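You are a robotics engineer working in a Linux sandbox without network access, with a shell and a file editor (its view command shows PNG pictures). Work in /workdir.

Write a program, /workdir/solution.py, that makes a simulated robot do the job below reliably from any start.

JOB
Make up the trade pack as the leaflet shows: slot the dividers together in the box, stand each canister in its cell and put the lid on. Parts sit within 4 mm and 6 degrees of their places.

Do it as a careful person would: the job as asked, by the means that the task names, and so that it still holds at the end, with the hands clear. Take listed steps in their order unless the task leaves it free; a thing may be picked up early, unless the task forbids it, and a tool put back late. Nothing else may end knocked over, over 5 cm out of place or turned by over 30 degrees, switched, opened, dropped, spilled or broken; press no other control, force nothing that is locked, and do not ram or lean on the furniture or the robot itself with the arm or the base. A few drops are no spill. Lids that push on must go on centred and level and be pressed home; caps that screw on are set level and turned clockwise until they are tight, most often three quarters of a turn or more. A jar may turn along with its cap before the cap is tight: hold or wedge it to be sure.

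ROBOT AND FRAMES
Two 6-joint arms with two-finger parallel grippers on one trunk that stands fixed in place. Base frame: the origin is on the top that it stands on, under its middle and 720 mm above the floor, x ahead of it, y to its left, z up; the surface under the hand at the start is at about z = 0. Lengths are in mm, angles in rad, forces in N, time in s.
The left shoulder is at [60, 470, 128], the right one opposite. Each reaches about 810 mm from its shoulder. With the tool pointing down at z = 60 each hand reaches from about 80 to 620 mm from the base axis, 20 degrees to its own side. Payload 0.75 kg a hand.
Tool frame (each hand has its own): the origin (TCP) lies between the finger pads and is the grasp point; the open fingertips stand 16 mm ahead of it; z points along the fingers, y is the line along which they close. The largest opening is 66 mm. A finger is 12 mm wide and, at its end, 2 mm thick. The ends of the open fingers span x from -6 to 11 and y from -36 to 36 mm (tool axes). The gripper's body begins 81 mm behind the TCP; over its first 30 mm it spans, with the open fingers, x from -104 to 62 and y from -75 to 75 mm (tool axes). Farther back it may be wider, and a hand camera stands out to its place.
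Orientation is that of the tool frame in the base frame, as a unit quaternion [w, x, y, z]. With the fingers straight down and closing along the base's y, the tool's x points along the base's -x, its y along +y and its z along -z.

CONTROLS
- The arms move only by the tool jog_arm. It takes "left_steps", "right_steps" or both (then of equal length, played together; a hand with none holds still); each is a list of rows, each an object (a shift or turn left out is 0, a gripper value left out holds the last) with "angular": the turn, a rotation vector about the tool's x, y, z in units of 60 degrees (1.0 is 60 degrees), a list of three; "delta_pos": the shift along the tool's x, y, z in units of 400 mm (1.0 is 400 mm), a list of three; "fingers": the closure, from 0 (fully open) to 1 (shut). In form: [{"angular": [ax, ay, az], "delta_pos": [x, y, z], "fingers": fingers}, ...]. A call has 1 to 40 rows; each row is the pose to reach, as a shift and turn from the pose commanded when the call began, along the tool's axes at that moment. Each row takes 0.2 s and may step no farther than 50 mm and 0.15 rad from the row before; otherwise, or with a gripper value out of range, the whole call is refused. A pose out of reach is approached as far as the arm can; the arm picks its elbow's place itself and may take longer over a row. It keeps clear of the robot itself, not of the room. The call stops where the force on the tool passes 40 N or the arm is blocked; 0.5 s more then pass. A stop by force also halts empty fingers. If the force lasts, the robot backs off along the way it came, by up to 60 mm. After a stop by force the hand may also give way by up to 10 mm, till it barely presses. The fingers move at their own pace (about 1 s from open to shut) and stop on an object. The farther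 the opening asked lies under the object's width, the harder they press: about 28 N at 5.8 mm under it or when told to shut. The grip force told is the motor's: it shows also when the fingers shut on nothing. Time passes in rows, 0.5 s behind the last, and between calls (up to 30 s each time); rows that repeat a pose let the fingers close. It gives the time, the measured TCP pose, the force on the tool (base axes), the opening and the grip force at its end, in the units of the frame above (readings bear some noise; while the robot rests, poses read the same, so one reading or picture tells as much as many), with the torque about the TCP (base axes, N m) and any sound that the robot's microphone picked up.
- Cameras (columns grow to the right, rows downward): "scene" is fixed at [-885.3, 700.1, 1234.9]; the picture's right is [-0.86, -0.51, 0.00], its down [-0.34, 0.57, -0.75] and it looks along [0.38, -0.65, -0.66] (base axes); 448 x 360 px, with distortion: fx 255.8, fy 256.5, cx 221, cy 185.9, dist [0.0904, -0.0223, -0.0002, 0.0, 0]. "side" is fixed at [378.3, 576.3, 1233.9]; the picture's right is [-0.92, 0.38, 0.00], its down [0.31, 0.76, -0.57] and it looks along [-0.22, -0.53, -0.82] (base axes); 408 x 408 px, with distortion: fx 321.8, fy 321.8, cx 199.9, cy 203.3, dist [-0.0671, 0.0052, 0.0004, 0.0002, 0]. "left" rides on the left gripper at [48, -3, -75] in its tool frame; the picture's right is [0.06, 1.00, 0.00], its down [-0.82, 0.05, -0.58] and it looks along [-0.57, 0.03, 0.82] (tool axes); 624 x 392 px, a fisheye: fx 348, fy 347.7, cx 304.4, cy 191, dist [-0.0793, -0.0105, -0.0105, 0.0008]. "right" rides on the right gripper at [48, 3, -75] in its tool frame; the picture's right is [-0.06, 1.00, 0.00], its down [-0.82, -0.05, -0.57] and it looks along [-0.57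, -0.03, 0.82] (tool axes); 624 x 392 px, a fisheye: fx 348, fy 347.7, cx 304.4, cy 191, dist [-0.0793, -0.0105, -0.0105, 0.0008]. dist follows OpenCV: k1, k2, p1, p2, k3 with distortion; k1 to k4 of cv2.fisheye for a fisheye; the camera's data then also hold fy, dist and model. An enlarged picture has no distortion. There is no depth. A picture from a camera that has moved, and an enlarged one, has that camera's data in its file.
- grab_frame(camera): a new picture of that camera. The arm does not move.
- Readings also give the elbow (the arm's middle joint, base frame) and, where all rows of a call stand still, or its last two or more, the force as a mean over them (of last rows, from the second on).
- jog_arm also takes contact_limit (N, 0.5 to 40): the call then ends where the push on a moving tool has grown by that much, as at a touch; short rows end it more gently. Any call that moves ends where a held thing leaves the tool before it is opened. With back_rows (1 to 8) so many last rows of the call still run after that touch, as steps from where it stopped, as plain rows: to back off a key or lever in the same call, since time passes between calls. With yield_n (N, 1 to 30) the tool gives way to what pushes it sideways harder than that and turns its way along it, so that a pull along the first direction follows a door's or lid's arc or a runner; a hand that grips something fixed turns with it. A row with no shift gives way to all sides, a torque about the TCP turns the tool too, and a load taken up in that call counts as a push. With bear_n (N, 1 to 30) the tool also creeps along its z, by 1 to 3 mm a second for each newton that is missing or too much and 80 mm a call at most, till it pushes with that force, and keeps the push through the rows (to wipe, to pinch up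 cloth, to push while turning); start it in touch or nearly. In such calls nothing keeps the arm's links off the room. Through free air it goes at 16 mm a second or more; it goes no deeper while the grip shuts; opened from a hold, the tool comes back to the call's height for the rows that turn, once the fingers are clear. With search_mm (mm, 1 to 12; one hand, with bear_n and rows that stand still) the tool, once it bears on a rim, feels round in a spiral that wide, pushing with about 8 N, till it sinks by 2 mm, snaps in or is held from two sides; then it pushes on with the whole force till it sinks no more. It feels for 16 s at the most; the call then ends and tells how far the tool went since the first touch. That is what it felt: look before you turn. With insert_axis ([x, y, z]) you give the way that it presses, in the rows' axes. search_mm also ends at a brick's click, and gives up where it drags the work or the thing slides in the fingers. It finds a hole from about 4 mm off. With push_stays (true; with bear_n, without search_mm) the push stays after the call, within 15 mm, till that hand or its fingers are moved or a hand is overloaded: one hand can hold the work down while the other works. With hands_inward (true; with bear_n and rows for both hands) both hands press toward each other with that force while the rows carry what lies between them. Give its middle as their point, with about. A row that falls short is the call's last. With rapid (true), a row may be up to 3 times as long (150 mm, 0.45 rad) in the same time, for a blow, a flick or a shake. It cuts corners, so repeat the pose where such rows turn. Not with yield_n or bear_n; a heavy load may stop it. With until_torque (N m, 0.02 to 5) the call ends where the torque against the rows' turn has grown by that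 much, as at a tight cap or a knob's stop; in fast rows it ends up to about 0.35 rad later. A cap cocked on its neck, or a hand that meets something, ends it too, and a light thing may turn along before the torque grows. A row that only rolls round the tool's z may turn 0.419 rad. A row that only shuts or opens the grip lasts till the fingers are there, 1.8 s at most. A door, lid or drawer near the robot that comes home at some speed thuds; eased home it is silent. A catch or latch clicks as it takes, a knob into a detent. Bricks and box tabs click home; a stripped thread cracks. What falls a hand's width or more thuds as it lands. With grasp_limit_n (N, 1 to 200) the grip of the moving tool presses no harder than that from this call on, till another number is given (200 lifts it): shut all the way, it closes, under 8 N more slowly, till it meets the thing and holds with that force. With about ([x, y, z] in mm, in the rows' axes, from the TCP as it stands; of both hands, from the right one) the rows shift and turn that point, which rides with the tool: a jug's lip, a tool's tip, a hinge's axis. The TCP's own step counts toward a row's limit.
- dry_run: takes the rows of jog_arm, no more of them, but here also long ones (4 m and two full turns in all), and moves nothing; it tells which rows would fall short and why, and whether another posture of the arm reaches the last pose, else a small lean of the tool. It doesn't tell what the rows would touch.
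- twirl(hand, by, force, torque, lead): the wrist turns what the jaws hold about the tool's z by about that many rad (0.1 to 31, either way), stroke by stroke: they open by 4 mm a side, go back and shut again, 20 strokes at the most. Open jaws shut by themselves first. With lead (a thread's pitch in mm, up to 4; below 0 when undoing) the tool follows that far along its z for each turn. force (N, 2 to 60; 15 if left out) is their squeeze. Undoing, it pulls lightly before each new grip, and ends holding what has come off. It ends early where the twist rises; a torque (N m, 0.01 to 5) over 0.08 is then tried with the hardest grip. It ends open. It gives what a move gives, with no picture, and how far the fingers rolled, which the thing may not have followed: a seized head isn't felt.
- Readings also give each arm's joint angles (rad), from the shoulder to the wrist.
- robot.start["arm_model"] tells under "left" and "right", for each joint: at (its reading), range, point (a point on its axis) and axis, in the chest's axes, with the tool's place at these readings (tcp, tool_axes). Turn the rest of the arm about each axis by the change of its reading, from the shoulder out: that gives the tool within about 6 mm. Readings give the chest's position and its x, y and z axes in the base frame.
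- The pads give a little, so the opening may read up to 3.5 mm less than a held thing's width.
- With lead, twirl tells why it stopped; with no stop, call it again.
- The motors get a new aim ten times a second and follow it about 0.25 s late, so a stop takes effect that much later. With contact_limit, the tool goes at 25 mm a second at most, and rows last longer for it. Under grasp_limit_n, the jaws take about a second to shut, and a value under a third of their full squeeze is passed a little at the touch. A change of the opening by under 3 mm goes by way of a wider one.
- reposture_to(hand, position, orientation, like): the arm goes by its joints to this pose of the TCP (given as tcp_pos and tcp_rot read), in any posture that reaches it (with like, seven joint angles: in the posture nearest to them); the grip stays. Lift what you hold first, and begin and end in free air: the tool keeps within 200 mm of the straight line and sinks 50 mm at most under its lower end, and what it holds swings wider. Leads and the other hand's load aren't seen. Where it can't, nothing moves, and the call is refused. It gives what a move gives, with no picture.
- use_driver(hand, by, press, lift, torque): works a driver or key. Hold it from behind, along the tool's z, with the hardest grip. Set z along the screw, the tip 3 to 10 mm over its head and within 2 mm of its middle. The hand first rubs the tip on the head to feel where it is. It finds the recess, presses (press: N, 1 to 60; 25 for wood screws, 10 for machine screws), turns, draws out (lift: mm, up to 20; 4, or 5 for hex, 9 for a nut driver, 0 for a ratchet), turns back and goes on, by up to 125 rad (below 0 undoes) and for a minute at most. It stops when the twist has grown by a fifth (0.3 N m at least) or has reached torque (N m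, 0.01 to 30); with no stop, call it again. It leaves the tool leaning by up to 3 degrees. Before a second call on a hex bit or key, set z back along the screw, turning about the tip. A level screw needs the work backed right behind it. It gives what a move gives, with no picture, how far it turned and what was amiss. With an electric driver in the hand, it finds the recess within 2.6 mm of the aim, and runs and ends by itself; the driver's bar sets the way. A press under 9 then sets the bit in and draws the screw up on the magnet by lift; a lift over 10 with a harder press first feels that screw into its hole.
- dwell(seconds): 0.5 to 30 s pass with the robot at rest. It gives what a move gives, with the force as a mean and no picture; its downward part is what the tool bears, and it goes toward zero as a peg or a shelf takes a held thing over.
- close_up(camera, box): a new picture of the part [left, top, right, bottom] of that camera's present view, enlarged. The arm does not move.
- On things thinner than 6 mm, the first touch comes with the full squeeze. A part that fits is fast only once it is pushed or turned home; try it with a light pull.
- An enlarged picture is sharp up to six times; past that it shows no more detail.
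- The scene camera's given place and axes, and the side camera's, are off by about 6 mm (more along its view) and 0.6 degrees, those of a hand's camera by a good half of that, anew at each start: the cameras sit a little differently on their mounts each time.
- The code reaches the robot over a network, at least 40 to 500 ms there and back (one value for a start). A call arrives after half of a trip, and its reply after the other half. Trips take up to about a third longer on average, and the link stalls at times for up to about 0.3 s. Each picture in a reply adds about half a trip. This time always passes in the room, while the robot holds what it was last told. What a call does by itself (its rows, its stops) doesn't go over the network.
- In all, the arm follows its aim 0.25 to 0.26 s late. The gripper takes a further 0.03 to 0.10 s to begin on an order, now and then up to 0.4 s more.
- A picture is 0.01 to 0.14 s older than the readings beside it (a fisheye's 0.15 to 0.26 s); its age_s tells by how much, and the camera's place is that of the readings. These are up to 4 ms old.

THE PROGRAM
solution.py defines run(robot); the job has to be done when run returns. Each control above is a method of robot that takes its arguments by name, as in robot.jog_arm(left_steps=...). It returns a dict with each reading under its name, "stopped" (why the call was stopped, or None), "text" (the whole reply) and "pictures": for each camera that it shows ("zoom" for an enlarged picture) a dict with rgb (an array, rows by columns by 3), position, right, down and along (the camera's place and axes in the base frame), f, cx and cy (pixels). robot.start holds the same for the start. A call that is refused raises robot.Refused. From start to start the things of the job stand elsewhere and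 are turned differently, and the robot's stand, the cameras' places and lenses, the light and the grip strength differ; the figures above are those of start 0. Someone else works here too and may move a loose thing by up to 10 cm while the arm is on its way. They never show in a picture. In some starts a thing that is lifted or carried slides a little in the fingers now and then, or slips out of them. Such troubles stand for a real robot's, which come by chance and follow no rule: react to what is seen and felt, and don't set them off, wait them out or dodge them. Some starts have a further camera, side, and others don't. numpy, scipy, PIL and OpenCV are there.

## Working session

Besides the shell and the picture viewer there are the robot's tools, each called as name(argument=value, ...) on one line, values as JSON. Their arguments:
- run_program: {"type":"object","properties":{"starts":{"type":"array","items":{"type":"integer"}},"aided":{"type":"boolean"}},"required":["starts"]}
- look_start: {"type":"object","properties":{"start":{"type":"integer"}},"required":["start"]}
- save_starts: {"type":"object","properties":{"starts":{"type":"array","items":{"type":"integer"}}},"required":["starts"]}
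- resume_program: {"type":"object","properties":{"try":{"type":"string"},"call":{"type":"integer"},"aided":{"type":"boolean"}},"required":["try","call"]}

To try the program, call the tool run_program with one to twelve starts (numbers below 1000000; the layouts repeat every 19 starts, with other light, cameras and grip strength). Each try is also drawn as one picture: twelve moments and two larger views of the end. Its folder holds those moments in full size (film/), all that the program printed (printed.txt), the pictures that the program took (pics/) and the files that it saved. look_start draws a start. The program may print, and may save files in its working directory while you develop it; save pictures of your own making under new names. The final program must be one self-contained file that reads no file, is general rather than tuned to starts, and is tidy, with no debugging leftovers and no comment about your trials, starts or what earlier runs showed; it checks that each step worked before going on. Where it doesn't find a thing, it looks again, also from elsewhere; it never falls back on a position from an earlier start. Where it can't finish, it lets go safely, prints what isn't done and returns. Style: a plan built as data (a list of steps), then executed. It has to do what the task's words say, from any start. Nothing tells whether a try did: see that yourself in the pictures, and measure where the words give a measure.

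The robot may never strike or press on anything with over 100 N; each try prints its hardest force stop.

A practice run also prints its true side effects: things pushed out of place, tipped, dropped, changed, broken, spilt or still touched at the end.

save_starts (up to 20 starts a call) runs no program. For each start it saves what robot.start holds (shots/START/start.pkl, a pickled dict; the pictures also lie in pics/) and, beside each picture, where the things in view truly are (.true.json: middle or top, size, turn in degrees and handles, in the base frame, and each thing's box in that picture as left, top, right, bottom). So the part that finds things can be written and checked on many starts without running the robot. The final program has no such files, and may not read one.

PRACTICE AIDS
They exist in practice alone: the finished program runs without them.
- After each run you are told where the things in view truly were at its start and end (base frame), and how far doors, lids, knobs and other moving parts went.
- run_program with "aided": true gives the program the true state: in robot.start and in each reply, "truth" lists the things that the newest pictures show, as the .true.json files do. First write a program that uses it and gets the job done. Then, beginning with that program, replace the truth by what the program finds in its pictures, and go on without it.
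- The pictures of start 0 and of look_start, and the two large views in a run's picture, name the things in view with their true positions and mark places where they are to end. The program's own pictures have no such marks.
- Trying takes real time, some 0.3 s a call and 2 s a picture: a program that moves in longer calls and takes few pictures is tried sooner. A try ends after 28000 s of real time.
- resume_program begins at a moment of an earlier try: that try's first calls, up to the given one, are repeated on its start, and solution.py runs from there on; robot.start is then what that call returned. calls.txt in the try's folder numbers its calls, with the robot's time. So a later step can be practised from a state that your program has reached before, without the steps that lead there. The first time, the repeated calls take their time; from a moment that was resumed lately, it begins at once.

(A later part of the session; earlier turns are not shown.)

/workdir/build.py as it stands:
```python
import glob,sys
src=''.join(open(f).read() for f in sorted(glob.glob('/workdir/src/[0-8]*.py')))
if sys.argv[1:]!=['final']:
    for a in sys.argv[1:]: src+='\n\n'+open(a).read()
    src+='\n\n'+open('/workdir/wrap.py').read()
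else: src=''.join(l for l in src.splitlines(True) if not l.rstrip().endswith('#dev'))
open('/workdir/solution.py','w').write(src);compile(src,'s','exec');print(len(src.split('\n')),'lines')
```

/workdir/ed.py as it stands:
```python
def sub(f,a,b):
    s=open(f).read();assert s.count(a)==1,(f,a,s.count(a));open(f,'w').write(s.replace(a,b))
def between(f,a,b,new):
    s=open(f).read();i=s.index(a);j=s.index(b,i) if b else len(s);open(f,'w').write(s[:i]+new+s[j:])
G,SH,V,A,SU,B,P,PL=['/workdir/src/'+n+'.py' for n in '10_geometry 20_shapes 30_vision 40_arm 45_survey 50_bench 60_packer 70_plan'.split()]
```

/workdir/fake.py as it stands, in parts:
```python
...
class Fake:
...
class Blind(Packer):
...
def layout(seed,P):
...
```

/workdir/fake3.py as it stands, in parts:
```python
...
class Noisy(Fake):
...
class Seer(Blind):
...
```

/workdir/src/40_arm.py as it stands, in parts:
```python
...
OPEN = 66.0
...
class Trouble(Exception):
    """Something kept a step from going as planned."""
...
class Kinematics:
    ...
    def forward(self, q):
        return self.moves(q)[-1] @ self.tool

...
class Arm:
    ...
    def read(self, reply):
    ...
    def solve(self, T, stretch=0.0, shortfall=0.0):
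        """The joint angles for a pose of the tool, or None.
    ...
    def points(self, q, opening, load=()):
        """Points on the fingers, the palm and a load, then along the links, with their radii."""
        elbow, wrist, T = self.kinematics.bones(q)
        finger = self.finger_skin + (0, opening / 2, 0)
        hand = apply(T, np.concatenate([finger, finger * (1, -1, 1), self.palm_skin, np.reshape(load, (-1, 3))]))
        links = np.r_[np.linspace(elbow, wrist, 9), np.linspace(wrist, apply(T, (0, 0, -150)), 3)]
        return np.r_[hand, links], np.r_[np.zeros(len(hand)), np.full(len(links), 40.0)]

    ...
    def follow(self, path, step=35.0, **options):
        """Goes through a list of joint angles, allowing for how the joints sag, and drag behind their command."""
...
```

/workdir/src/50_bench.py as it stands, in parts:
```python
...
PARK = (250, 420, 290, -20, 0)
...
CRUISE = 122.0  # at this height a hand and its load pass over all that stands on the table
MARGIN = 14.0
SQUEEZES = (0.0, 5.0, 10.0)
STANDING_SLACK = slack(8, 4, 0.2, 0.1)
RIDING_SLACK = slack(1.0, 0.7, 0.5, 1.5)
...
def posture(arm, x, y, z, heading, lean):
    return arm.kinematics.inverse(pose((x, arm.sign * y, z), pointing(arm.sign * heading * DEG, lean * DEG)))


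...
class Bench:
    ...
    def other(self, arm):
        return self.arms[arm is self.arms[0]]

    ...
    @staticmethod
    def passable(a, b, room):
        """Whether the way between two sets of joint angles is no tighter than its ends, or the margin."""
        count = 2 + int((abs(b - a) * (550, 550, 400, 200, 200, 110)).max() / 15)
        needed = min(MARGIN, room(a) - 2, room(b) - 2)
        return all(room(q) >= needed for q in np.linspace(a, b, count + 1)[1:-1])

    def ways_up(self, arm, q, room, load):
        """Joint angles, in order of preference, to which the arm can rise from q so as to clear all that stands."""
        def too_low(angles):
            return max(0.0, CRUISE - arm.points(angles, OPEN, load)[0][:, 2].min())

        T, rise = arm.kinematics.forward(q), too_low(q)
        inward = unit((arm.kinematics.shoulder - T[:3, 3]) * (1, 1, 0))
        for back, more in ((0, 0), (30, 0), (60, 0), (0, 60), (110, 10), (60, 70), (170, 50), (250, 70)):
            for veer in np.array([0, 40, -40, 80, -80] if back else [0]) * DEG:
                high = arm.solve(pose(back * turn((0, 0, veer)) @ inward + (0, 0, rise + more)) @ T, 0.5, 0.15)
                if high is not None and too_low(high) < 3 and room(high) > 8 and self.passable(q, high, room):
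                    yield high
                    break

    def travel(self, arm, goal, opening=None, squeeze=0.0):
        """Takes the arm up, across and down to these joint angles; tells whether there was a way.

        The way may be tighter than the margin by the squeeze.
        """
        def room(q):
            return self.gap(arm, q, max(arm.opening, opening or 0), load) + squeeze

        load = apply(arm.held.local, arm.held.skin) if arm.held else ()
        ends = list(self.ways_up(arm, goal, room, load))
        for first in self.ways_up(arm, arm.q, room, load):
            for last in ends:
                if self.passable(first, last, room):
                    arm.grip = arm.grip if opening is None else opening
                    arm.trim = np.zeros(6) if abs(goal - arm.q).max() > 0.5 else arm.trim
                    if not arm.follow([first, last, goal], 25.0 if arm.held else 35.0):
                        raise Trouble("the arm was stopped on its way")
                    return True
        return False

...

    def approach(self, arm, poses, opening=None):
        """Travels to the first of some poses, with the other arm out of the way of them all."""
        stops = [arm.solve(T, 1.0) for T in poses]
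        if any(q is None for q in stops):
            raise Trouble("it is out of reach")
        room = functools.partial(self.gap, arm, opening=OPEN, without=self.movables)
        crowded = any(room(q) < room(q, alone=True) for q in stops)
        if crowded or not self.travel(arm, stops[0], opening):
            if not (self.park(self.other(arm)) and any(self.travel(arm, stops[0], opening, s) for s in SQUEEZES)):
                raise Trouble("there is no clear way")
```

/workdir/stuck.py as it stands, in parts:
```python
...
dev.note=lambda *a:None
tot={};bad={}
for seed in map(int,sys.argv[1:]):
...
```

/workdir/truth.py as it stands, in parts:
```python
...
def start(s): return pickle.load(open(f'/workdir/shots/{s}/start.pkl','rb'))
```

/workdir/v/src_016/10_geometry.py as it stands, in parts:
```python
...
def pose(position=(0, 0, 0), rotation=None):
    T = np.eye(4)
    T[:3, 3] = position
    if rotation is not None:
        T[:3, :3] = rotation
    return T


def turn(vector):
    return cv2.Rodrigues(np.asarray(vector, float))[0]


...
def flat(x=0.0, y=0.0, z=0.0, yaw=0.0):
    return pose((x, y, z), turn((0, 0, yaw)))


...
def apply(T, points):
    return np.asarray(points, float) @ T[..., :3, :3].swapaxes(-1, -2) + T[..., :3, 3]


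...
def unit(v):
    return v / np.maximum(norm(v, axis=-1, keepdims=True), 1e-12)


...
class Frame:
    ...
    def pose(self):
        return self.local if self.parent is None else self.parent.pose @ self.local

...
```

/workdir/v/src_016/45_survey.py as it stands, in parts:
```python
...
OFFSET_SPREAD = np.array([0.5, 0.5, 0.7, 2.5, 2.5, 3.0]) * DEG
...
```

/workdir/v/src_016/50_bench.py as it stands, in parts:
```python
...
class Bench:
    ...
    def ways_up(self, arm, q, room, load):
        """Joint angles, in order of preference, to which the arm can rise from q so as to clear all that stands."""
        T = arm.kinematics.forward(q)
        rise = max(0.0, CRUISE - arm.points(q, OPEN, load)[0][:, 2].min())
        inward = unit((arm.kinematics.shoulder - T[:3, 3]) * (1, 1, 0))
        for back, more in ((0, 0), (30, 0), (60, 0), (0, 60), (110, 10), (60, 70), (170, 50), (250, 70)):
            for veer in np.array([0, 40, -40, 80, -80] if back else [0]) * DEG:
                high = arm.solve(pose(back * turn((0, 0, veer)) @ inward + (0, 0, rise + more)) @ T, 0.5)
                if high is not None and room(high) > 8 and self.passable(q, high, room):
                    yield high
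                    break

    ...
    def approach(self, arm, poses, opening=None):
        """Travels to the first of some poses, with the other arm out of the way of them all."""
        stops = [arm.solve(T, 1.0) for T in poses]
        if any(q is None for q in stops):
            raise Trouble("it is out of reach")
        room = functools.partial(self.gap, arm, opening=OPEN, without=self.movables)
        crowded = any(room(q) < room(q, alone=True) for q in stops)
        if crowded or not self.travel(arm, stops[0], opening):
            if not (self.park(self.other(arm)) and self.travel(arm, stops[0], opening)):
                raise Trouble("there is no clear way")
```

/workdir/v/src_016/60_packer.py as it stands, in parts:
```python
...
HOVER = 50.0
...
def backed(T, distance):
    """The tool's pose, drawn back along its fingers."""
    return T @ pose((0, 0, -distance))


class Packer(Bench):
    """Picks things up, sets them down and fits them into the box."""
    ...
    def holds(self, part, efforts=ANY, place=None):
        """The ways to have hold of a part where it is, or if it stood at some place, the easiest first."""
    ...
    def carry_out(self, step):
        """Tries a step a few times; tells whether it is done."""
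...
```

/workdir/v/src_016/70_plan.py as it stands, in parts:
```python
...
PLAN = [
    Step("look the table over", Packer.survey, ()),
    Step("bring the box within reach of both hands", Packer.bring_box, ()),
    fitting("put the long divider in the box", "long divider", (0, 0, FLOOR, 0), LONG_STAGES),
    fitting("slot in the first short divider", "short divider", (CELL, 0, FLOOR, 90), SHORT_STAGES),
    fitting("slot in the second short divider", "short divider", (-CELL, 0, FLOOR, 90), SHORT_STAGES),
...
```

```bash
cd /workdir && cat src/30_vision.py
```

```text
# ---------------------------------------------------------------- pictures

TABLE_TINT = np.array([0.73, 0.85, 1.0])


def hue_saturation_value(rgb):
    return cv2.split(cv2.cvtColor(np.asarray(rgb, np.float32) / 255, cv2.COLOR_RGB2HSV))


def white_balance(rgb):
    """Gains that give the table its usual tint, or None where too little of it shows."""
    hue, saturation, value = hue_saturation_value(rgb)
    table = (abs(hue - 215) < 30) & (saturation > 0.12) & (value > 0.3) & (value < 0.95)
    if table.mean() < 0.08:
        return None
    pixels = rgb[table].astype(float)
    gains = TABLE_TINT / np.median(pixels / pixels[:, 2:], 0)
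    return gains / gains.min()


def colour_maps(rgb):
    """For each colour, how much each pixel looks like it (0 to 1)."""
    hue, saturation, value = hue_saturation_value(rgb)

    def tint(middle, full, none):
        return ramp(abs(wrap(hue - middle, 360)), none, full) * ramp(value, 0.05, 0.1)

    glare = ramp(value, 0.8, 0.88)
    return {
        "brown": np.maximum(tint(27, 12, 17) * ramp(saturation, 0.2, 0.32),
                            tint(45, 12, 17) * ramp(saturation, 0.12, 0.2) * ramp(saturation, 0.5, 0.4) * glare * 0.7),
        "green": tint(135, 35, 50) * ramp(saturation, 0.12, 0.22),
        "red": tint(-2, 11, 16) * ramp(saturation, 0.25, 0.4),
        "yellow": np.maximum(tint(54, 11, 17) * ramp(saturation, 0.3, 0.45),
                             tint(62, 13, 20) * ramp(saturation, 0.05, 0.11) * glare),
        "blue": tint(212, 16, 26) * ramp(saturation + 0.12 * ramp(value, 0.7, 1), 0.37, 0.52),
        "table": tint(214, 22, 32) * ramp(saturation, 0.1, 0.16) * ramp(saturation, 0.55, 0.45),
        "blank": np.maximum(ramp(value, 0.92, 0.98) * ramp(saturation, 0.25, 0.15),
                            ramp(value, 0.36, 0.28) * ramp(saturation, 0.55, 0.4)),
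        "black": ramp(saturation, 0.3, 0.2) * ramp(value, 0.55, 0.4),
        "white": np.where(abs(hue - 215) < 50, ramp(saturation, 0.2, 0.12),
                          ramp(saturation, 0.34, 0.24)) * ramp(value, 0.22, 0.36),
    }


def axes_of(picture):
    return Rotation.from_matrix(np.transpose([picture[k] for k in ("right", "down", "along")])).as_matrix()


class View(Frame):
    """A picture, and the frame of its camera (x right, y down, z along the view)."""

    STEP = 4
    FIELD = 0.95

    def __init__(self, picture, local, parent=None, gains=1.0, in_the_way=()):
        super().__init__(local, parent)
        self.rgb = cv2.GaussianBlur(picture["rgb"].astype(np.float32), (0, 0), 0.8)
        self.size = np.array(self.rgb.shape[1::-1])
        self.focal = np.array([picture["f"], picture.get("fy", picture["f"])])
        self.principal = np.array([picture["cx"], picture["cy"]])
        self.angles = np.linspace(0, self.FIELD, 400)
        self.radii = np.tan(self.angles)
        if picture.get("model") == "fisheye":
            self.radii = self.angles * np.polyval([*picture["dist"][::-1], 1], self.angles ** 2)
        self.colours = colour_maps(self.rgb * (1 + (gains - 1) * ramp(self.rgb.max(2, keepdims=True), 240, 180)))
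        self.cells = grid(*[np.arange(self.STEP // 2, n, self.STEP) for n in self.size])
        self.cover = self.depths(in_the_way).min(0, initial=np.inf)

    def project(self, points):
        p = apply(inv(self.pose), points)
        across = np.maximum(np.hypot(p[..., 0], p[..., 1]), 1e-9)
        radius = np.interp(np.arctan2(across, p[..., 2]), self.angles, self.radii, right=10.0)
        return p[..., :2] * (radius / across)[..., None] * self.focal + self.principal

    def rays(self, pixels):
        across = (pixels - self.principal) / self.focal
        angle = np.interp(norm(across, axis=1), self.radii, self.angles)
        return np.c_[unit(across) * np.sin(angle)[:, None], np.cos(angle)] @ self.pose[:3, :3].T

    def depths(self, bodies):
        """How far away each body is in each cell of the picture."""
        rays = self.rays(self.cells)
        return np.reshape([b.depth(self.pose[:3, 3], rays, b.blur) for b in bodies], (-1, len(rays)))

    def cell_of(self, pixels):
        counts = (self.size + self.STEP // 2 - 1) // self.STEP
        return np.clip((pixels // self.STEP).astype(int), 0, counts - 1) @ (counts[1], 1)

    def inside(self, pixels, margin=4):
        return ((pixels >= margin) & (pixels <= self.size - 1 - margin)).all(-1)

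    @staticmethod
    def sample(image, pixels):
        pixels = pixels.astype(np.float32)
        return cv2.remap(image, pixels[..., 0], pixels[..., 1], cv2.INTER_LINEAR, borderMode=cv2.BORDER_REPLICATE)


class Search:
    """Rates poses of a body by how well its faces, and its riders', would cover their colours in some views."""

    def __init__(self, views, body, scene):
        self.views, self.body, self.maps = views, body, []
        scene = [b for b in scene if b not in body.family]
        patches = {body.colour: body.patches}
        for rider in body.riders:
            rows = np.c_[apply(rider.local, rider.patches[:, :3]), rider.patches[:, 3:] @ rider.local[:3, :3].T]
            patches[rider.colour] = np.r_[rows[rows[:, 2] > 2 * body.middle[2]], patches.get(rider.colour, rows[:0])]
        for view in views:
            depths = np.r_[view.depths(scene), view.cover[None]]
            nearest = depths.min(0)
            owner = np.where(np.isfinite(nearest), np.array([b.colour for b in scene] + [""])[depths.argmin(0)], "")
            columns, rows = view.cells.astype(int).T
            shown = {colour: view.colours[colour][rows, columns] for colour in patches}
            any_colour = np.maximum(0.6 * np.max(list(shown.values()), 0), 0.45 * view.colours["blank"][rows, columns])
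            for colour in patches:
                evidence = np.where(owner == colour, 0, 2 * np.maximum(shown[colour], any_colour) - 1)
                self.maps.append((view, nearest, evidence, patches[colour]))

    def rate(self, poses, stride=1):
        """For each pose, the solid angle that agrees less that which does not, and all that should show."""
        score, total = np.zeros((2, len(poses)))
        for view, nearest, evidence, patches in self.maps:
            seen = view.inside(view.project(apply(poses, self.body.middle)), -120)
            points = apply_each(poses[seen], patches[::stride, :3])
            areas = patches[::stride, 3:] @ poses[seen, :3, :3].swapaxes(1, 2)
            sight = view.pose[:3, 3] - points
            distance = np.maximum(norm(sight, axis=2), 50)
            pixels = view.project(points)
            cells = view.cell_of(pixels)
            visible = view.inside(pixels) & (distance < nearest[cells])
            weight = np.maximum((areas * sight).sum(2), 0) / distance ** 3 * visible
            score[seen] += (weight * evidence[cells]).sum(1)
            total[seen] += weight.sum(1)
        return score, total

    def agreement(self, T):
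        score, total = self.rate(T[None])
        return score[0] / max(total[0], 1e-9)

    def candidates(self, spots, count, stance=UPRIGHT):
        """The best few poses of the body, lying in the given stance near any of some spots on the table."""
        middles = np.c_[spots, np.full(len(spots), apply(stance, self.body.middle)[2])]
        likely = np.zeros(len(spots), bool)
        for view in self.views:
            pixels = view.project(middles)
            colour = cv2.blur(view.colours[self.body.colour], (31, 31))
            likely |= view.inside(pixels, -10) & (View.sample(colour, pixels[None])[0] > 0.15)
        if not likely.any():
            return
        period = 2 * np.pi if self.body.riders or stance is LYING else self.body.period
        yaws = np.arange(0, period, 15 * DEG)
        poses = flats(np.array([(*spot, yaw) for spot in spots[likely] for yaw in yaws])) @ stance
        score = np.concatenate([self.rate(part, 7)[0] for part in np.array_split(poses, 1 + len(poses) // 2000)])
        for _ in range(count):
            if score.max(initial=0) <= 0:
                return
            best = poses[score.argmax()]
            apart = norm(apply(poses, self.body.middle) - apply(best, self.body.middle), axis=1)
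            score[apart < 0.7 * self.body.reach] = 0
            for step in (9, 9, 5, 5, 2.5, 1.5):
                nudges = flats(grid(*[(0, -step, step)] * 3) * (1, 1, min(1.3 * DEG, period)))
                trials = pose(best[:3, 3]) @ np.r_[nudges, [flat(yaw=np.pi)]] @ pose(rotation=best[:3, :3])
                agreed, total = self.rate(trials)
                best = trials[agreed.argmax()]
            if agreed.max() > 0.4 * total[agreed.argmax()]:
                yield best


class Outline:
    """The edge points of a body that a view should show, and the edges that it does show near each."""

    def __init__(self, view, body, scene, span):
        self.view, self.body = view, body
        T, eye = body.pose, view.pose[:3, 3]
        self.scale = norm(body.centre - eye) / view.focal[0]
        local, directions = body.edges(apply(inv(T), eye), max(2.0, 6 * self.scale))
        points, directions = apply(T, local), directions @ T[:3, :3].T
        pixels = view.project(points)
        rays, distance = unit(points - eye), norm(points - eye, axis=1)
        sideways = np.cross(rays, directions)
        keep = view.inside(pixels) & (norm(sideways, axis=1) > 0.15) & (view.cover[view.cell_of(pixels)] > distance)
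        keep[keep] = body.depth(eye, rays[keep], -0.2) > distance[keep]
        local, points, directions, pixels, rays, distance, sideways = (
            a[keep] for a in (local, points, directions, pixels, rays, distance, sideways))
        self.count = len(local)
        if not self.count:
            return

        sideways = unit(sideways) * max(2.5 / view.focal[0], 0.8 / distance.mean())
        flanks = unit(np.r_[rays - sideways, rays + sideways])
        depths = np.array([b.depth(eye, flanks, 0.0 if b is body else b.blur).reshape(2, -1) for b in scene])
        own = np.array([b is body for b in scene])
        alike = np.array([b.colour == body.colour for b in scene])
        hidden = (depths[~own] < distance).any((0, 1))
        filled = np.isfinite(depths.min(0))
        on_body = own[depths.argmin(0)] & filled
        on_colour = alike[depths.argmin(0)] & filled
        brink = np.ptp(np.minimum(depths[own][0], 1e4), axis=0) > 6
        beside_brink = ~brink & (cdist(local, local[brink]) < 4.5).any(1)
        keep = ~hidden & on_body.any(0) & ~beside_brink
        self.count = int(keep.sum())
        if not self.count:
            return

        along = unit(view.project(points + 0.1 * directions) - pixels)
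        normals = np.c_[-along[:, 1], along[:, 0]]
        outward = view.project(points + sideways) - pixels
        normals *= (np.sign((normals * outward).sum(1)) * np.where(on_body[0], 1, -1))[:, None]
        self.local, self.pixels, self.normals = local[keep], pixels[keep], normals[keep]
        self.border = (on_colour[0] != on_colour[1])[keep]
        self.scan(span)

    def scan(self, span):
        """Rates every step in the picture within span pixels across each edge point."""
        steps = np.arange(-span - 3, span + 4)
        lines = self.pixels[:, None] + steps[None, :, None] * self.normals[:, None]
        rgb = View.sample(self.view.rgb, lines)
        colour = View.sample(self.view.colours[self.body.colour], lines)
        slope = norm(rgb[:, 2:] - rgb[:, :-2], axis=2) / 2
        before, here, after = slope[:, 1:-3], slope[:, 2:-2], slope[:, 3:-1]
        peak = (here >= before) & (here > after) & self.view.inside(lines[:, 3:-3], 2)
        bend = np.minimum(2 * (before + after - 2 * here), -1e-6)
        self.places = steps[3:-3] + np.clip((before - after) / bend, -0.5, 0.5)
        self.drop = np.clip(colour[:, :-6] - colour[:, 6:], 0, 1)
        self.strength = peak * ramp(here, 1.5, 8.0)
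        self.rating = self.strength * np.where(self.border[:, None], 0.25 + 0.75 * self.drop, 0.4)

    def best_shift(self, span):
        """Where each point's edge is expected, from the shift in the picture that suits the whole outline best."""
        rating = cv2.GaussianBlur(self.rating.astype(np.float32), (9, 1), 1.8)
        shifts = grid(*[np.arange(-span, span + 1, 2)] * 2)
        shifts = shifts[norm(shifts, axis=1) <= span]
        across = shifts @ self.normals.T
        votes = rating[np.arange(self.count), np.round(across).astype(int) + span].sum(1)
        return across[np.argmax(votes * (1 - 0.25 * (norm(shifts, axis=1) / span) ** 2))]

    def offsets(self):
        """How far each point has moved across its edge since the scan, its place, and the rate of that."""
        points = apply(self.body.pose, self.local)
        pixels = self.view.project(points + np.r_[np.zeros((1, 3)), 0.05 * np.eye(3)][:, None])
        across = ((pixels - self.pixels) * self.normals).sum(-1)
        return across[0], points, (across[1:] - across[0]).T / 0.05

    def match(self, expected, width):
        weights = self.rating * np.exp(-0.5 * ((self.places - expected[:, None]) / width) ** 2)
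        best = np.arange(self.count), weights.argmax(1)
        return self.places[best], weights[best]

    def support(self):
        """How many border points the picture bears out, the same by their worst direction, and how many there are."""
        near = abs(self.places - self.offsets()[0][:, None]) < max(1.6, 0.6 / self.scale)
        good = (near * self.strength * (0.4 + 0.6 * ramp(self.drop, 0.1, 0.5))).max(1)[self.border]
        facing = (self.normals[self.border] @ circle(1, 0, 24)[:12, :2].T) ** 2
        worst = ((good @ facing + 3 * good.sum() / max(len(good), 1)) / (facing.sum(0) + 3)).min()
        return np.array([good.sum(), worst * len(good), len(good)])


def slack(shift, angle, lift=None, tilt=None):
    """How far a frame may plausibly be off, along and about its own axes (mm, degrees)."""
    lift, tilt = shift if lift is None else lift, angle if tilt is None else tilt
    return np.maximum([shift, shift, lift, tilt * DEG, tilt * DEG, angle * DEG], 1e-5)


def level(give, T):
    """A slack that is given along the table's axes, along those of a pose."""
    return np.sqrt(give.reshape(2, 3) ** 2 @ T[:3, :3] ** 2).ravel()


class Fit:
    """Moves the loose frames (frame: slack) until the bodies' outlines lie on the edges in the views."""

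    SWELL = 0.6  # by about so many pixels, blur and glare may widen or narrow a whole outline

    def __init__(self, views, bodies, scene, loose, span=24, extras=()):
        self.frames = list(loose)
        self.priors = [f.local if f.home is None else f.home for f in self.frames]
        self.prior_weight = np.concatenate([loose[f] for f in self.frames]) ** -2.0
        self.information = np.diag(self.prior_weight)
        for reach, widths in ((span, (4, 3, 3)), (10, (3, 2, 2, 1.5)), (4, (1.5, 1, 1, 0.8))):
            fitted = bodies if reach == span else [*bodies, *extras]
            outlines = [Outline(view, body, scene, reach) for view in views for body in fitted]
            self.outlines = [o for o in outlines if o.count >= 6]
            for k, width in enumerate(widths):
                self.improve(width, reach if k == 0 and reach > 10 else 0)
        self.found = {f: f.local for f in self.frames}

    def improve(self, width, span):
        information = np.diag(self.prior_weight)
        strayed = [to_twist(inv(prior) @ frame.local) for prior, frame in zip(self.priors, self.frames)]
        pull = -self.prior_weight * np.concatenate(strayed)
        for outline in self.outlines:
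            now, points, rate = outline.offsets()
            wanted, weight = outline.match(outline.best_shift(span) if span else now, width)
            J = np.c_[self.rows(outline.body, outline.view, points, rate), outline.border]
            H, g = J.T @ (J * weight[:, None]), J.T @ (weight * (wanted - now))
            share = H[:-1, -1] / (H[-1, -1] + self.SWELL ** -2)
            information += H[:-1, :-1] - np.outer(share, H[-1, :-1])
            pull += g[:-1] - share * g[-1]
        self.information = information
        for frame, twist in zip(self.frames, np.linalg.solve(information, pull).reshape(-1, 6)):
            frame.local = frame.local @ from_twist(twist)

    def rows(self, body, reference, points, directions):
        """How points of body move along directions, as seen from reference, when the loose frames move."""
        J = np.zeros((len(points), 6 * len(self.frames)))
        for k, frame in enumerate(self.frames):
            sign = (frame in body.chain()) - (frame in reference.chain())
            if sign:
                T = frame.pose
                J[:, 6 * k:6 * k + 3] = sign * directions @ T[:3, :3]
                J[:, 6 * k + 3:6 * k + 6] = sign * np.cross(points - T[:3, 3], directions) @ T[:3, :3]
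        return J

    def closeness(self):
        """How well all edges, the inner ones too, lie on edges in the views (0 to 1)."""
        weights = [o.match(o.offsets()[0], 1.5)[1] for o in self.outlines]
        return np.concatenate(weights).mean() if weights else 0.0

    def support(self, body=None):
        """The share of the border that was found, the same by its worst direction, and its number of points."""
        found, worst, expected = sum((o.support() for o in self.outlines if body in (None, o.body)), np.zeros(3))
        return found / max(expected, 1), worst / max(expected, 1), int(expected)
```

```bash
cd /workdir && pkill -f stuck.py; cat > t318b.py <<'E'
from fake import *
R=Fake(start(14));P=R.P=Blind(R);layout(14,P);dev.note=lambda *a:None
for a in P.arms: a.follow([posture(a,*PARK)])
for c in P.canisters: c.local=flat(-500,0)
arm=P.arms[1];print(arm.kinematics.low,arm.kinematics.high)
for dw in (0,-10,10):
  P.fixtures[-1].local=flat(dw);how=next(P.holds(P.lid))
  q0=arm.solve(backed(how.start@how.grasp,HOVER),1.0)
  room=functools.partial(P.gap,arm,opening=OPEN);rng=np.random.default_rng(0);n=0
  for k in range(30):
    q=q0+rng.normal(0,.01,6)
    if not list(P.ways_up(arm,q,room,())) and n<1:
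      n+=1;T=arm.kinematics.forward(q);rise=CRUISE-arm.points(q,OPEN)[0][:,2].min();print('dw',dw,q,room(q),rise)
      inward = unit((arm.kinematics.shoulder - T[:3, 3]) * (1, 1, 0))
      for back, more in ((0, 0), (30, 0), (60, 0), (0, 60), (110, 10), (60, 70), (170, 50), (250, 70)):
        high=arm.solve(pose(back*inward+(0,0,rise+more))@T,.5,.15)
        print('  ',back,more,high, None if high is None else [round(room(x)) for x in np.linspace(q,high,9)])
E
OMP_NUM_THREADS=1 OPENBLAS_NUM_THREADS=1 python3 t318b.py
```

```text
[-2.92 -1.69  0.45 -1.7   0.3  -2.92] [2.92 1.09 2.98 1.7  2.07 2.92]
dw 0 [ 0.5   0.93  0.52 -0.52  1.7   1.75] 15.107021656221661 23.64417697696939
   0 0 [ 0.51  0.9   0.5  -0.52  1.71  1.74] [15, 12, 9, 5, 6, 6, 5, 5, 4]
   30 0 [ 0.51  0.73  0.82 -0.51  1.62  1.81] [15, 12, 10, 12, 15, 17, 21, 25, 29]
   60 0 [ 0.52  0.59  1.07 -0.51  1.53  1.87] [15, 11, 14, 18, 24, 32, 40, 43, 45]
   0 60 [ 0.51  0.82  0.47 -0.54  1.71  1.75] [15, 5, 5, 4, 6, 8, 7, 9, 10]
   110 10 [ 0.54  0.4   1.35 -0.51  1.46  1.93] [15, 12, 19, 30, 43, 49, 50, 50, 50]
   60 70 [ 0.52  0.6   0.82 -0.52  1.74  1.75] [15, 9, 12, 19, 26, 33, 41, 49, 50]
   170 50 [ 0.57  0.18  1.55 -0.51  1.5   1.94] [15, 14, 30, 47, 50, 50, 50, 50, 50]
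   250 70 [ 0.63 -0.08  1.8  -0.5   1.53  1.99] [15, 20, 44, 50, 50, 50, 50, 50, 50]
dw -10 [ 0.55  0.99  0.48 -0.71  1.73  1.79] 16.102242609405664 20.86920685263351
   0 0 [ 0.55  0.96  0.47 -0.72  1.74  1.78] [16, 13, 10, 7, 5, 2, 0, 0, -1]
   30 0 [ 0.56  0.77  0.81 -0.7   1.65  1.88] [16, 13, 10, 7, 10, 12, 13, 17, 22]
   60 0 [ 0.58  0.63  1.07 -0.69  1.57  1.96] [16, 12, 9, 12, 17, 24, 32, 41, 46]
   0 60 [ 0.56  0.85  0.49 -0.74  1.7   1.82] [16, 5, -1, -2, 0, 2, -1, 0, 2]
   110 10 [ 0.6   0.44  1.35 -0.69  1.51  2.04] [16, 9, 13, 22, 35, 48, 50, 50, 50]
   60 70 [ 0.58  0.63  0.84 -0.71  1.75  1.81] [16, 4, 5, 11, 18, 25, 33, 41, 50]
   170 50 [ 0.64  0.22  1.56 -0.68  1.55  2.06] [16, 8, 22, 39, 50, 50, 50, 50, 50]
   250 70 [ 0.71 -0.03  1.82 -0.67  1.59  2.12] [16, 13, 36, 50, 50, 50, 50, 50, 50]
dw 10 [ 0.42  0.93  0.44 -0.28  1.73  1.63] 9.742440306850455 16.49468877952883
   0 0 [ 0.42  0.89  0.47 -0.28  1.71  1.64] [10, 7, 5, 3, 3, 3, 3, 3, 3]
   30 0 [ 0.42  0.71  0.8  -0.28  1.6   1.68] [10, 7, 7, 10, 12, 15, 19, 23, 27]
   60 0 [ 0.43  0.57  1.06 -0.28  1.5   1.71] [10, 6, 11, 16, 22, 29, 37, 41, 42]
   0 60 [ 0.42  0.8   0.45 -0.3   1.7   1.64] [10, 3, 3, 3, 5, 6, 9, 11, 12]
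   110 10 [ 0.44  0.37  1.34 -0.28  1.41  1.75] [10, 9, 16, 27, 39, 50, 50, 50, 50]
   60 70 [ 0.43  0.59  0.78 -0.28  1.74  1.64] [10, 6, 11, 17, 24, 32, 39, 47, 50]
   170 50 [ 0.46  0.15  1.53 -0.28  1.45  1.76] [10, 11, 26, 43, 50, 50, 50, 50, 50]
   250 70 [ 0.49 -0.12  1.79 -0.28  1.47  1.78] [10, 17, 39, 50, 50, 50, 50, 50, 50]
```

```bash
cd /workdir && cp v/src_016/*.py src/ && cat > e9.py <<'E'
from ed import *
sub(B,'''    def passable(a, b, room):
        """Whether the way between two sets of joint angles is no tighter than its ends, or the margin."""
''','''    def passable(a, b, room, squeeze):
        """Whether the way between two sets of joint angles is as wide as its ends or the margin, but for a squeeze."""
''')
sub(B,'room(a) - 2, room(b) - 2)\n','room(a) - 2, room(b) - 2) - squeeze\n')
sub(B,'def ways_up(self, arm, q, room, load):','def ways_up(self, arm, q, room, load, squeeze=0.0):')
sub(B,'''                high = arm.solve(pose(back * turn((0, 0, veer)) @ inward + (0, 0, rise + more)) @ T, 0.5)
                if high is not None and room(high) > 8 and self.passable(q, high, room):
''','''                step = back * turn((0, 0, veer)) @ inward + (0, 0, rise + more)
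                high = arm.solve(pose(step) @ T, 1.0 if squeeze else 0.5)
                if high is not None and room(high) > 8 and self.passable(q, high, room, squeeze):
''')
between(B,'    def travel(self','    def approach(','''    def route(self, arm, goal, room, load, squeeze):
        """Joint angles that lead up, across and down to a goal, or None."""
        ends = list(self.ways_up(arm, goal, room, load, squeeze))
        for first in self.ways_up(arm, arm.q, room, load, squeeze):
            for last in ends:
                if self.passable(first, last, room, squeeze):
                    return [first, last, goal]
        return None

    def travel(self, arm, goal, opening=None, squeezes=(0.0,)):
        """Takes the arm to these joint angles, with the least of the squeezes; tells whether there was a way."""
        load = apply(arm.held.local, arm.held.skin) if arm.held else ()
        room = functools.partial(self.gap, arm, opening=max(arm.opening, opening or 0), load=load)
        path = next(filter(None, (self.route(arm, goal, room, load, squeeze) for squeeze in squeezes)), None)
        if path:
            arm.grip = arm.grip if opening is None else opening
            arm.trim = np.zeros(6) if abs(goal - arm.q).max() > 0.5 else arm.trim
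            if not arm.follow(path, 25.0 if arm.held else 35.0):
                raise Trouble("the arm was stopped on its way")
        return bool(path)

    def park(self, arm):
        q = posture(arm, *PARK)
        return abs(q - arm.q).max() < 0.06 or self.travel(arm, q, None if arm.held else OPEN, SQUEEZES)

''')
sub(B,'''self.park(self.other(arm)) and self.travel(arm, stops[0], opening)):''','''self.park(self.other(arm)) and self.travel(arm, stops[0], opening, SQUEEZES)):''')
sub(B,'''MARGIN = 14.0
''','''MARGIN = 14.0
SQUEEZES = (0.0, 3.0, 6.0, 10.0)  # how much of its room a way may give up where there is no wider one
''')
E
python3 e9.py && export OMP_NUM_THREADS=1 OPENBLAS_NUM_THREADS=1 && python3 - <<'E'
import re
s=open('stuck.py').read()
s=s.replace("tot={};bad={}","""tot={};bad={};used={}
_route=Packer.route
def route(self,arm,goal,room,load,squeeze):
    p=_route(self,arm,goal,room,load,squeeze)
    if p and squeeze:
        used[squeeze]=used.get(squeeze,0)+1;Q=[arm.q,*p];print('  squeeze',squeeze,'least room',round(min(room(q) for a,b in zip(Q,Q[1:]) for q in np.linspace(a,b,25))),flush=True)
    return p
Packer.route=route""").replace("tot,bad","tot,bad,used")
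open('stuck.py','w').write(s)
E
nohup python3 stuck.py 11 14 30 33 49 52 68 71 87 90 $(seq 0 37) > s_a.txt 2>&1 &
nohup python3 stuck.py $(seq 500 549) > s_b.txt 2>&1 &
sleep 570; tail -n 30 s_a.txt s_b.txt
```

```text
==> s_a.txt <==
  squeeze 3.0 least room 11
  squeeze 3.0 least room 4
  squeeze 3.0 least room 5
  squeeze 6.0 least room 7
  squeeze 3.0 least room 12
49 {'to hover': 110, 'from hover': 110, 'lifted': 110, 'to vantage': 36, 'from vantage': 18} {} {3.0: 4, 6.0: 1}
9 {'to hover': 440, 'from hover': 440, 'lifted': 440, 'to vantage': 144, 'from vantage': 72} {} {3.0: 4, 6.0: 1}
  squeeze 3.0 least room 11
  squeeze 3.0 least room 4
  squeeze 3.0 least room 5
  squeeze 6.0 least room 7

==> s_b.txt <==
509 {'to hover': 220, 'from hover': 220, 'lifted': 220, 'to vantage': 62, 'from vantage': 31} {} {}
519 {'to hover': 440, 'from hover': 440, 'lifted': 440, 'to vantage': 132, 'from vantage': 66} {} {}
```

```bash
cd /workdir && cat > fake4.py <<'E'
# like fake3, but branches at every step: the step is played with a shove on a copy, and the main line goes on unshoved
from fake3 import *
import copy
def locate(s,v,bodies,*a,**k):
    if any(b.carrier in s.true for b in bodies): s.phase='after';return False
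    return Blind.locate(s,v,bodies)
Seer.locate=locate
Seer.accept=lambda s,part:(part.parent is s.box and part not in s.packed and (setattr(part,'local',part.seats[s.box]) or s.packed.append(part))) or part in s.packed
for seed in map(int,sys.argv[1:]):
    R=Noisy(start(seed%19));R.start={k:v for k,v in R.start.items()};P=R.P=Seer(R);layout(seed if seed%1000>=500 else seed%19,P);t=time.time()
    rng=R.rng=P.rng=np.random.default_rng(seed);P.true={};P.count=-1;P.shoved='';R.blind={};P.phase='before';R.over=-9
    P.fixtures[-1].local=flat(rng.uniform(-15,10))
    for a in P.arms: a.offsets=rng.normal(0,1,6)*OFFSET_SPREAD;a.read(R.start);a.follow([posture(a,*PARK)])
    n=0
    for st in PLAN[1:]:
        for count in [*([1,2] if st is not PLAN[-2] else [1,1,1,2,3,4]),-1]:
            Q=copy.deepcopy(P) if count>0 else P;Q.count=count;Q.rng=Q.robot.rng=rng;N=[];dev.note=lambda *a:N.append(a)
            def find(body,views,*a,**k):
                if views and body in Q.true: body.local=Q.true.pop(body)
                return bool(views)
            dev.find=find
            with contextlib.redirect_stdout(io.StringIO()): ok=Q.carry_out(st)
            tr=[str(x[1])[:26] for x in N if x[0]=='TROUBLE'];n+=bool(Q.shoved);blind={k:round(v) for k,v in Q.robot.blind.items() if v<2}
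            if not ok or len(tr)>bool(Q.shoved) or blind or Q.robot.over>-.005:
                print(seed,seed%19,'ok' if ok else 'FAIL',st.words,count,{k:tr.count(k) for k in tr[bool(Q.shoved):]} or '',Q.shoved,blind or '',f'OVER {Q.robot.over:.3f}' if Q.robot.over>-.005 else '',flush=True);Q.robot.over=-9
    print('done',seed,n,f'{time.time()-t:.0f}s',flush=True)
E
sleep 500; tail -n 12 s_a.txt s_b.txt
```

```text
==> s_a.txt <==
  squeeze 3.0 least room 12
49 {'to hover': 110, 'from hover': 110, 'lifted': 110, 'to vantage': 36, 'from vantage': 18} {} {3.0: 4, 6.0: 1}
9 {'to hover': 440, 'from hover': 440, 'lifted': 440, 'to vantage': 144, 'from vantage': 72} {} {3.0: 4, 6.0: 1}
  squeeze 3.0 least room 11
  squeeze 3.0 least room 4
  squeeze 3.0 least room 5
  squeeze 6.0 least room 7
19 {'to hover': 660, 'from hover': 660, 'lifted': 660, 'to vantage': 212, 'from vantage': 106} {} {3.0: 7, 6.0: 2}
29 {'to hover': 880, 'from hover': 880, 'lifted': 880, 'to vantage': 276, 'from vantage': 138} {} {3.0: 7, 6.0: 2}
  squeeze 3.0 least room 12
  squeeze 3.0 least room 6
{'to hover': 1056, 'from hover': 1056, 'lifted': 1056, 'to vantage': 336, 'from vantage': 168} {} {3.0: 9, 6.0: 2}

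==> s_b.txt <==
509 {'to hover': 220, 'from hover': 220, 'lifted': 220, 'to vantage': 62, 'from vantage': 31} {} {}
519 {'to hover': 440, 'from hover': 440, 'lifted': 440, 'to vantage': 132, 'from vantage': 66} {} {}
529 {'to hover': 660, 'from hover': 660, 'lifted': 660, 'to vantage': 192, 'from vantage': 96} {} {}
539 {'to hover': 880, 'from hover': 880, 'lifted': 880, 'to vantage': 260, 'from vantage': 130} {} {}
549 {'to hover': 1098, 'from hover': 1098, 'lifted': 1098, 'to vantage': 326, 'from vantage': 163} {} {}
{'to hover': 1098, 'from hover': 1098, 'lifted': 1098, 'to vantage': 326, 'from vantage': 163} {} {}
```

```bash
cd /workdir; export OMP_NUM_THREADS=1 OPENBLAS_NUM_THREADS=1; python3 build.py; nohup python3 fake4.py 14 11 12 9 5 15 16 17 18 0 1 2 3 4 6 7 8 10 13 > f4a.txt 2>&1 &
sleep 20; cat f4a.txt
```

```text
1859 lines
14 14 ok bring the box within reach of both hands 2  blue canister*->[183. -31.] {'before': -4} 
```

run_program(starts=[318,319,320,321,322,337])

```text
start 318: the program ran to its end; ended at 654 s after 354 calls; force stops 0; side effects: none; picture: runs/017_start318/film.png
truly, at the start (base frame, mm): trade box middle [216.0, -124.0, 29.0], turned -86.0 degrees; long divider middle [397.0, 132.0, 40.0], turned -75.0 degrees; short divider middle [354.0, 121.0, 40.0], turned -75.0 degrees; short divider middle [310.0, 110.0, 40.0], turned -75.0 degrees; red canister middle [253.0, -390.0, 47.0], turned -86.0 degrees; red canister middle [522.0, -487.0, 47.0], turned 61.0 degrees; yellow canister middle [392.0, -49.0, 47.0], turned 112.0 degrees; yellow canister middle [269.0, -242.0, 47.0], turned -129.0 degrees; blue canister middle [224.0, 13.0, 47.0], turned 58.0 degrees; blue canister middle [400.0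, -244.0, 47.0], turned -154.0 degrees; trade box lid middle [612.0, -305.0, 42.0], turned 107.0 degrees; divider rack middle [354.0, 121.0, 12.0], turned -75.0 degrees; leaflet middle [593.0, 91.0, 133.0], turned -78.0 degrees
truly, at the end (base frame, mm): trade box middle [170.0, -61.0, 29.0], turned -46.0 degrees; long divider middle [170.0, -61.0, 38.0], turned -45.0 degrees; short divider middle [186.0, -76.0, 38.0], turned -135.0 degrees; short divider middle [154.0, -45.0, 38.0], turned -136.0 degrees; red canister middle [125.0, -44.0, 51.0], turned -11.0 degrees; red canister middle [218.0, -76.0, 51.0], turned 60.0 degrees; yellow canister middle [187.0, -44.0, 51.0], turned 157.0 degrees; yellow canister middle [155.0, -76.0, 51.0], turned -86.0 degrees; blue canister middle [187.0, -107.0, 51.0], turned 72.0 degrees; blue canister middle [157.0, -12.0, 51.0], turned -93.0 degrees; trade box lid middle [169.0, -61.0, 85.0], turned -46.0 degrees; divider rack middle [354.0, 121.0, 12.0], turned -75.0 degrees
The trade pack is made up.
real 818 s cpu 124 s

start 319: the program ran to its end; ended at 622 s after 341 calls; force stops 0; side effects: none; picture: runs/017_start319/film.png
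truly, at the start (base frame, mm): trade box middle [213.0, 73.0, 29.0], turned 21.0 degrees; long divider middle [257.0, 326.0, 40.0], turned -62.0 degrees; short divider middle [217.0, 305.0, 40.0], turned -62.0 degrees; short divider middle [177.0, 283.0, 40.0], turned -62.0 degrees; red canister middle [75.0, -190.0, 47.0], turned -62.0 degrees; red canister middle [337.0, 12.0, 47.0], turned -141.0 degrees; yellow canister middle [411.0, -109.0, 47.0], turned -117.0 degrees; yellow canister middle [251.0, -48.0, 47.0], turned 82.0 degrees; blue canister middle [406.0, 83.0, 47.0], turned -38.0 degrees; blue canister middle [325.0, -111.0, 47.0], turned 106.0 degrees; trade box lid middle [547.0, -188.0, 42.0], turned 165.0 degrees; leaflet middle [568.0, 185.0, 133.0], turned -96.0 degrees; divider rack middle [217.0, 305.0, 12.0], turned -62.0 degrees
truly, at the end (base frame, mm): trade box middle [167.0, 16.0, 29.0], turned -158.0 degrees; long divider middle [167.0, 15.0, 38.0], turned -157.0 degrees; short divider middle [187.0, 24.0, 38.0], turned -67.0 degrees; short divider middle [146.0, 7.0, 38.0], turned -67.0 degrees; red canister middle [197.0, 54.0, 51.0], turned -84.0 degrees; red canister middle [136.0, -22.0, 51.0], turned 164.0 degrees; yellow canister middle [157.0, 37.0, 51.0], turned -96.0 degrees; yellow canister middle [174.0, -6.0, 51.0], turned 84.0 degrees; blue canister middle [117.0, 20.0, 51.0], turned -106.0 degrees; blue canister middle [217.0, 11.0, 51.0], turned 128.0 degrees; trade box lid middle [166.0, 14.0, 85.0], turned 23.0 degrees; divider rack middle [217.0, 305.0, 12.0], turned -62.0 degrees; leaflet middle [568.0, 185.0, 133.0], turned -96.0 degrees
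The trade pack is made up.
real 786 s cpu 123 s

start 320: the program ran to its end; ended at 639 s after 336 calls; force stops 0; side effects: none; picture: runs/017_start320/film.png
truly, at the start (base frame, mm): trade box middle [316.0, 31.0, 29.0], turned 31.0 degrees; long divider middle [471.0, 271.0, 40.0], turned -92.0 degrees; short divider middle [426.0, 272.0, 40.0], turned -92.0 degrees; short divider middle [381.0, 274.0, 40.0], turned -92.0 degrees; red canister middle [479.0, 69.0, 47.0], turned -94.0 degrees; red canister middle [319.0, -238.0, 47.0], turned -156.0 degrees; yellow canister middle [312.0, -170.0, 47.0], turned -65.0 degrees; yellow canister middle [245.0, -248.0, 47.0], turned -75.0 degrees; blue canister middle [231.0, -92.0, 47.0], turned 68.0 degrees; blue canister middle [328.0, -389.0, 47.0], turned -89.0 degrees; trade box lid middle [495.0, -315.0, 42.0], turned 66.0 degrees; divider rack middle [426.0, 272.0, 12.0], turned -92.0 degrees; leaflet middle [650.0, 95.0, 133.0], turned -90.0 degrees
truly, at the end (base frame, mm): trade box middle [213.0, 3.0, 29.0], turned -148.0 degrees; long divider middle [213.0, 3.0, 38.0], turned -148.0 degrees; short divider middle [194.0, -9.0, 38.0], turned -58.0 degrees; short divider middle [232.0, 15.0, 38.0], turned -58.0 degrees; red canister middle [188.0, -40.0, 51.0], turned -153.0 degrees; red canister middle [241.0, 45.0, 51.0], turned -124.0 degrees; yellow canister middle [204.0, 22.0, 51.0], turned -46.0 degrees; yellow canister middle [226.0, -17.0, 51.0], turned -44.0 degrees; blue canister middle [164.0, -3.0, 51.0], turned 40.0 degrees; blue canister middle [263.0, 8.0, 51.0], turned -28.0 degrees; trade box lid middle [214.0, 3.0, 85.0], turned 32.0 degrees;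 divider rack middle [426.0, 272.0, 12.0], turned -92.0 degrees
The trade pack is made up.
real 785 s cpu 112 s

start 321: the program ran to its end; ended at 589 s after 339 calls; force stops 0; side effects: none; picture: runs/017_start321/film.png
truly, at the start (base frame, mm): trade box middle [178.0, 106.0, 29.0], turned 140.0 degrees; long divider middle [417.0, 250.0, 40.0], turned -90.0 degrees; short divider middle [372.0, 250.0, 40.0], turned -90.0 degrees; short divider middle [327.0, 250.0, 40.0], turned -90.0 degrees; red canister middle [304.0, -231.0, 47.0], turned 99.0 degrees; red canister middle [351.0, -33.0, 47.0], turned -176.0 degrees; yellow canister middle [139.0, -18.0, 47.0], turned 3.0 degrees; yellow canister middle [57.0, -238.0, 47.0], turned -141.0 degrees; blue canister middle [381.0, 32.0, 47.0], turned -88.0 degrees; blue canister middle [253.0, -307.0, 47.0], turned 175.0 degrees; trade box lid middle [429.0, -181.0, 42.0], turned 11.0 degrees; divider rack middle [372.0, 250.0, 12.0], turned -90.0 degrees; leaflet middle [568.0, 198.0, 133.0], turned -93.0 degrees
truly, at the end (base frame, mm): trade box middle [229.0, 1.0, 29.0], turned 121.0 degrees; long divider middle [229.0, 1.0, 38.0], turned -59.0 degrees; short divider middle [217.0, 20.0, 38.0], turned -150.0 degrees; short divider middle [240.0, -18.0, 38.0], turned -149.0 degrees; red canister middle [187.0, 28.0, 51.0], turned 132.0 degrees; red canister middle [271.0, -24.0, 51.0], turned 122.0 degrees; yellow canister middle [248.0, 13.0, 51.0], turned 17.0 degrees; yellow canister middle [209.0, -11.0, 51.0], turned -153.0 degrees; blue canister middle [225.0, 51.0, 51.0], turned -145.0 degrees; blue canister middle [234.0, -50.0, 51.0], turned -154.0 degrees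; trade box lid middle [230.0, 0.0, 85.0], turned 120.0 degrees; divider rack middle [373.0, 250.0, 12.0], turned -90.0 degrees; leaflet middle [568.0, 198.0, 133.0], turned -93.0 degrees
The trade pack is made up.
real 780 s cpu 126 s

start 322: the program ran to its end; ended at 552 s after 322 calls; force stops 0; side effects: none; picture: runs/017_start322/film.png
truly, at the start (base frame, mm): trade box middle [278.0, -9.0, 29.0], turned 19.0 degrees; long divider middle [368.0, 234.0, 40.0], turned -116.0 degrees; short divider middle [328.0, 254.0, 40.0], turned -116.0 degrees; short divider middle [288.0, 274.0, 40.0], turned -116.0 degrees; red canister middle [421.0, -53.0, 47.0], turned 42.0 degrees; red canister middle [467.0, -317.0, 47.0], turned -143.0 degrees; yellow canister middle [288.0, 106.0, 47.0], turned 18.0 degrees; yellow canister middle [406.0, 65.0, 47.0], turned 98.0 degrees; blue canister middle [123.0, -210.0, 47.0], turned 121.0 degrees; blue canister middle [339.0, -322.0, 47.0], turned -114.0 degrees; trade box lid middle [429.0, -186.0, 42.0], turned 103.0 degrees; divider rack middle [328.0, 254.0, 12.0], turned -116.0 degrees; leaflet middle [642.0, 107.0, 133.0], turned -90.0 degrees
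truly, at the end (base frame, mm): trade box middle [280.0, -10.0, 29.0], turned 19.0 degrees; long divider middle [280.0, -10.0, 38.0], turned 19.0 degrees; short divider middle [302.0, -3.0, 38.0], turned -71.0 degrees; short divider middle [259.0, -17.0, 38.0], turned -71.0 degrees; red canister middle [315.0, 27.0, 51.0], turned 60.0 degrees; red canister middle [244.0, -44.0, 51.0], turned -93.0 degrees; yellow canister middle [274.0, 12.0, 51.0], turned 49.0 degrees; yellow canister middle [289.0, -32.0, 51.0], turned 119.0 degrees; blue canister middle [229.0, -2.0, 51.0], turned 113.0 degrees; blue canister middle [329.0, -17.0, 51.0], turned -81.0 degrees; trade box lid middle [279.0, -9.0, 85.0], turned 19.0 degrees; divider rack middle [330.0, 253.0, 12.0], turned -116.0 degrees
The trade pack is made up.
real 737 s cpu 118 s

start 337: the program ran to its end; ended at 744 s after 351 calls; force stops 0; side effects: none; picture: runs/017_start337/film.png
truly, at the start (base frame, mm): trade box middle [216.0, -124.0, 29.0], turned -86.0 degrees; long divider middle [397.0, 132.0, 40.0], turned -75.0 degrees; short divider middle [354.0, 121.0, 40.0], turned -75.0 degrees; short divider middle [310.0, 110.0, 40.0], turned -75.0 degrees; red canister middle [253.0, -390.0, 47.0], turned -86.0 degrees; red canister middle [522.0, -487.0, 47.0], turned 61.0 degrees; yellow canister middle [392.0, -49.0, 47.0], turned 112.0 degrees; yellow canister middle [269.0, -242.0, 47.0], turned -129.0 degrees; blue canister middle [224.0, 13.0, 47.0], turned 58.0 degrees; blue canister middle [400.0, -244.0, 47.0], turned -154.0 degrees; trade box lid middle [612.0, -305.0, 42.0], turned 107.0 degrees; divider rack middle [354.0, 121.0, 12.0], turned -75.0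 degrees; leaflet middle [593.0, 91.0, 133.0], turned -78.0 degrees
truly, at the end (base frame, mm): trade box middle [173.0, -55.0, 29.0], turned -45.0 degrees; long divider middle [173.0, -56.0, 38.0], turned -45.0 degrees; short divider middle [189.0, -71.0, 38.0], turned -135.0 degrees; short divider middle [157.0, -40.0, 38.0], turned -135.0 degrees; red canister middle [127.0, -38.0, 51.0], turned -13.0 degrees; red canister middle [221.0, -70.0, 51.0], turned 60.0 degrees; yellow canister middle [190.0, -39.0, 51.0], turned 156.0 degrees; yellow canister middle [158.0, -71.0, 51.0], turned -87.0 degrees; blue canister middle [189.0, -102.0, 51.0], turned 71.0 degrees; blue canister middle [160.0, -7.0, 51.0], turned -97.0 degrees; trade box lid middle [172.0, -55.0, 85.0], turned -45.0 degrees; divider rack middle [354.0, 121.0, 12.0], turned -76.0 degrees
The trade pack is made up.
real 873 s cpu 127 s
```

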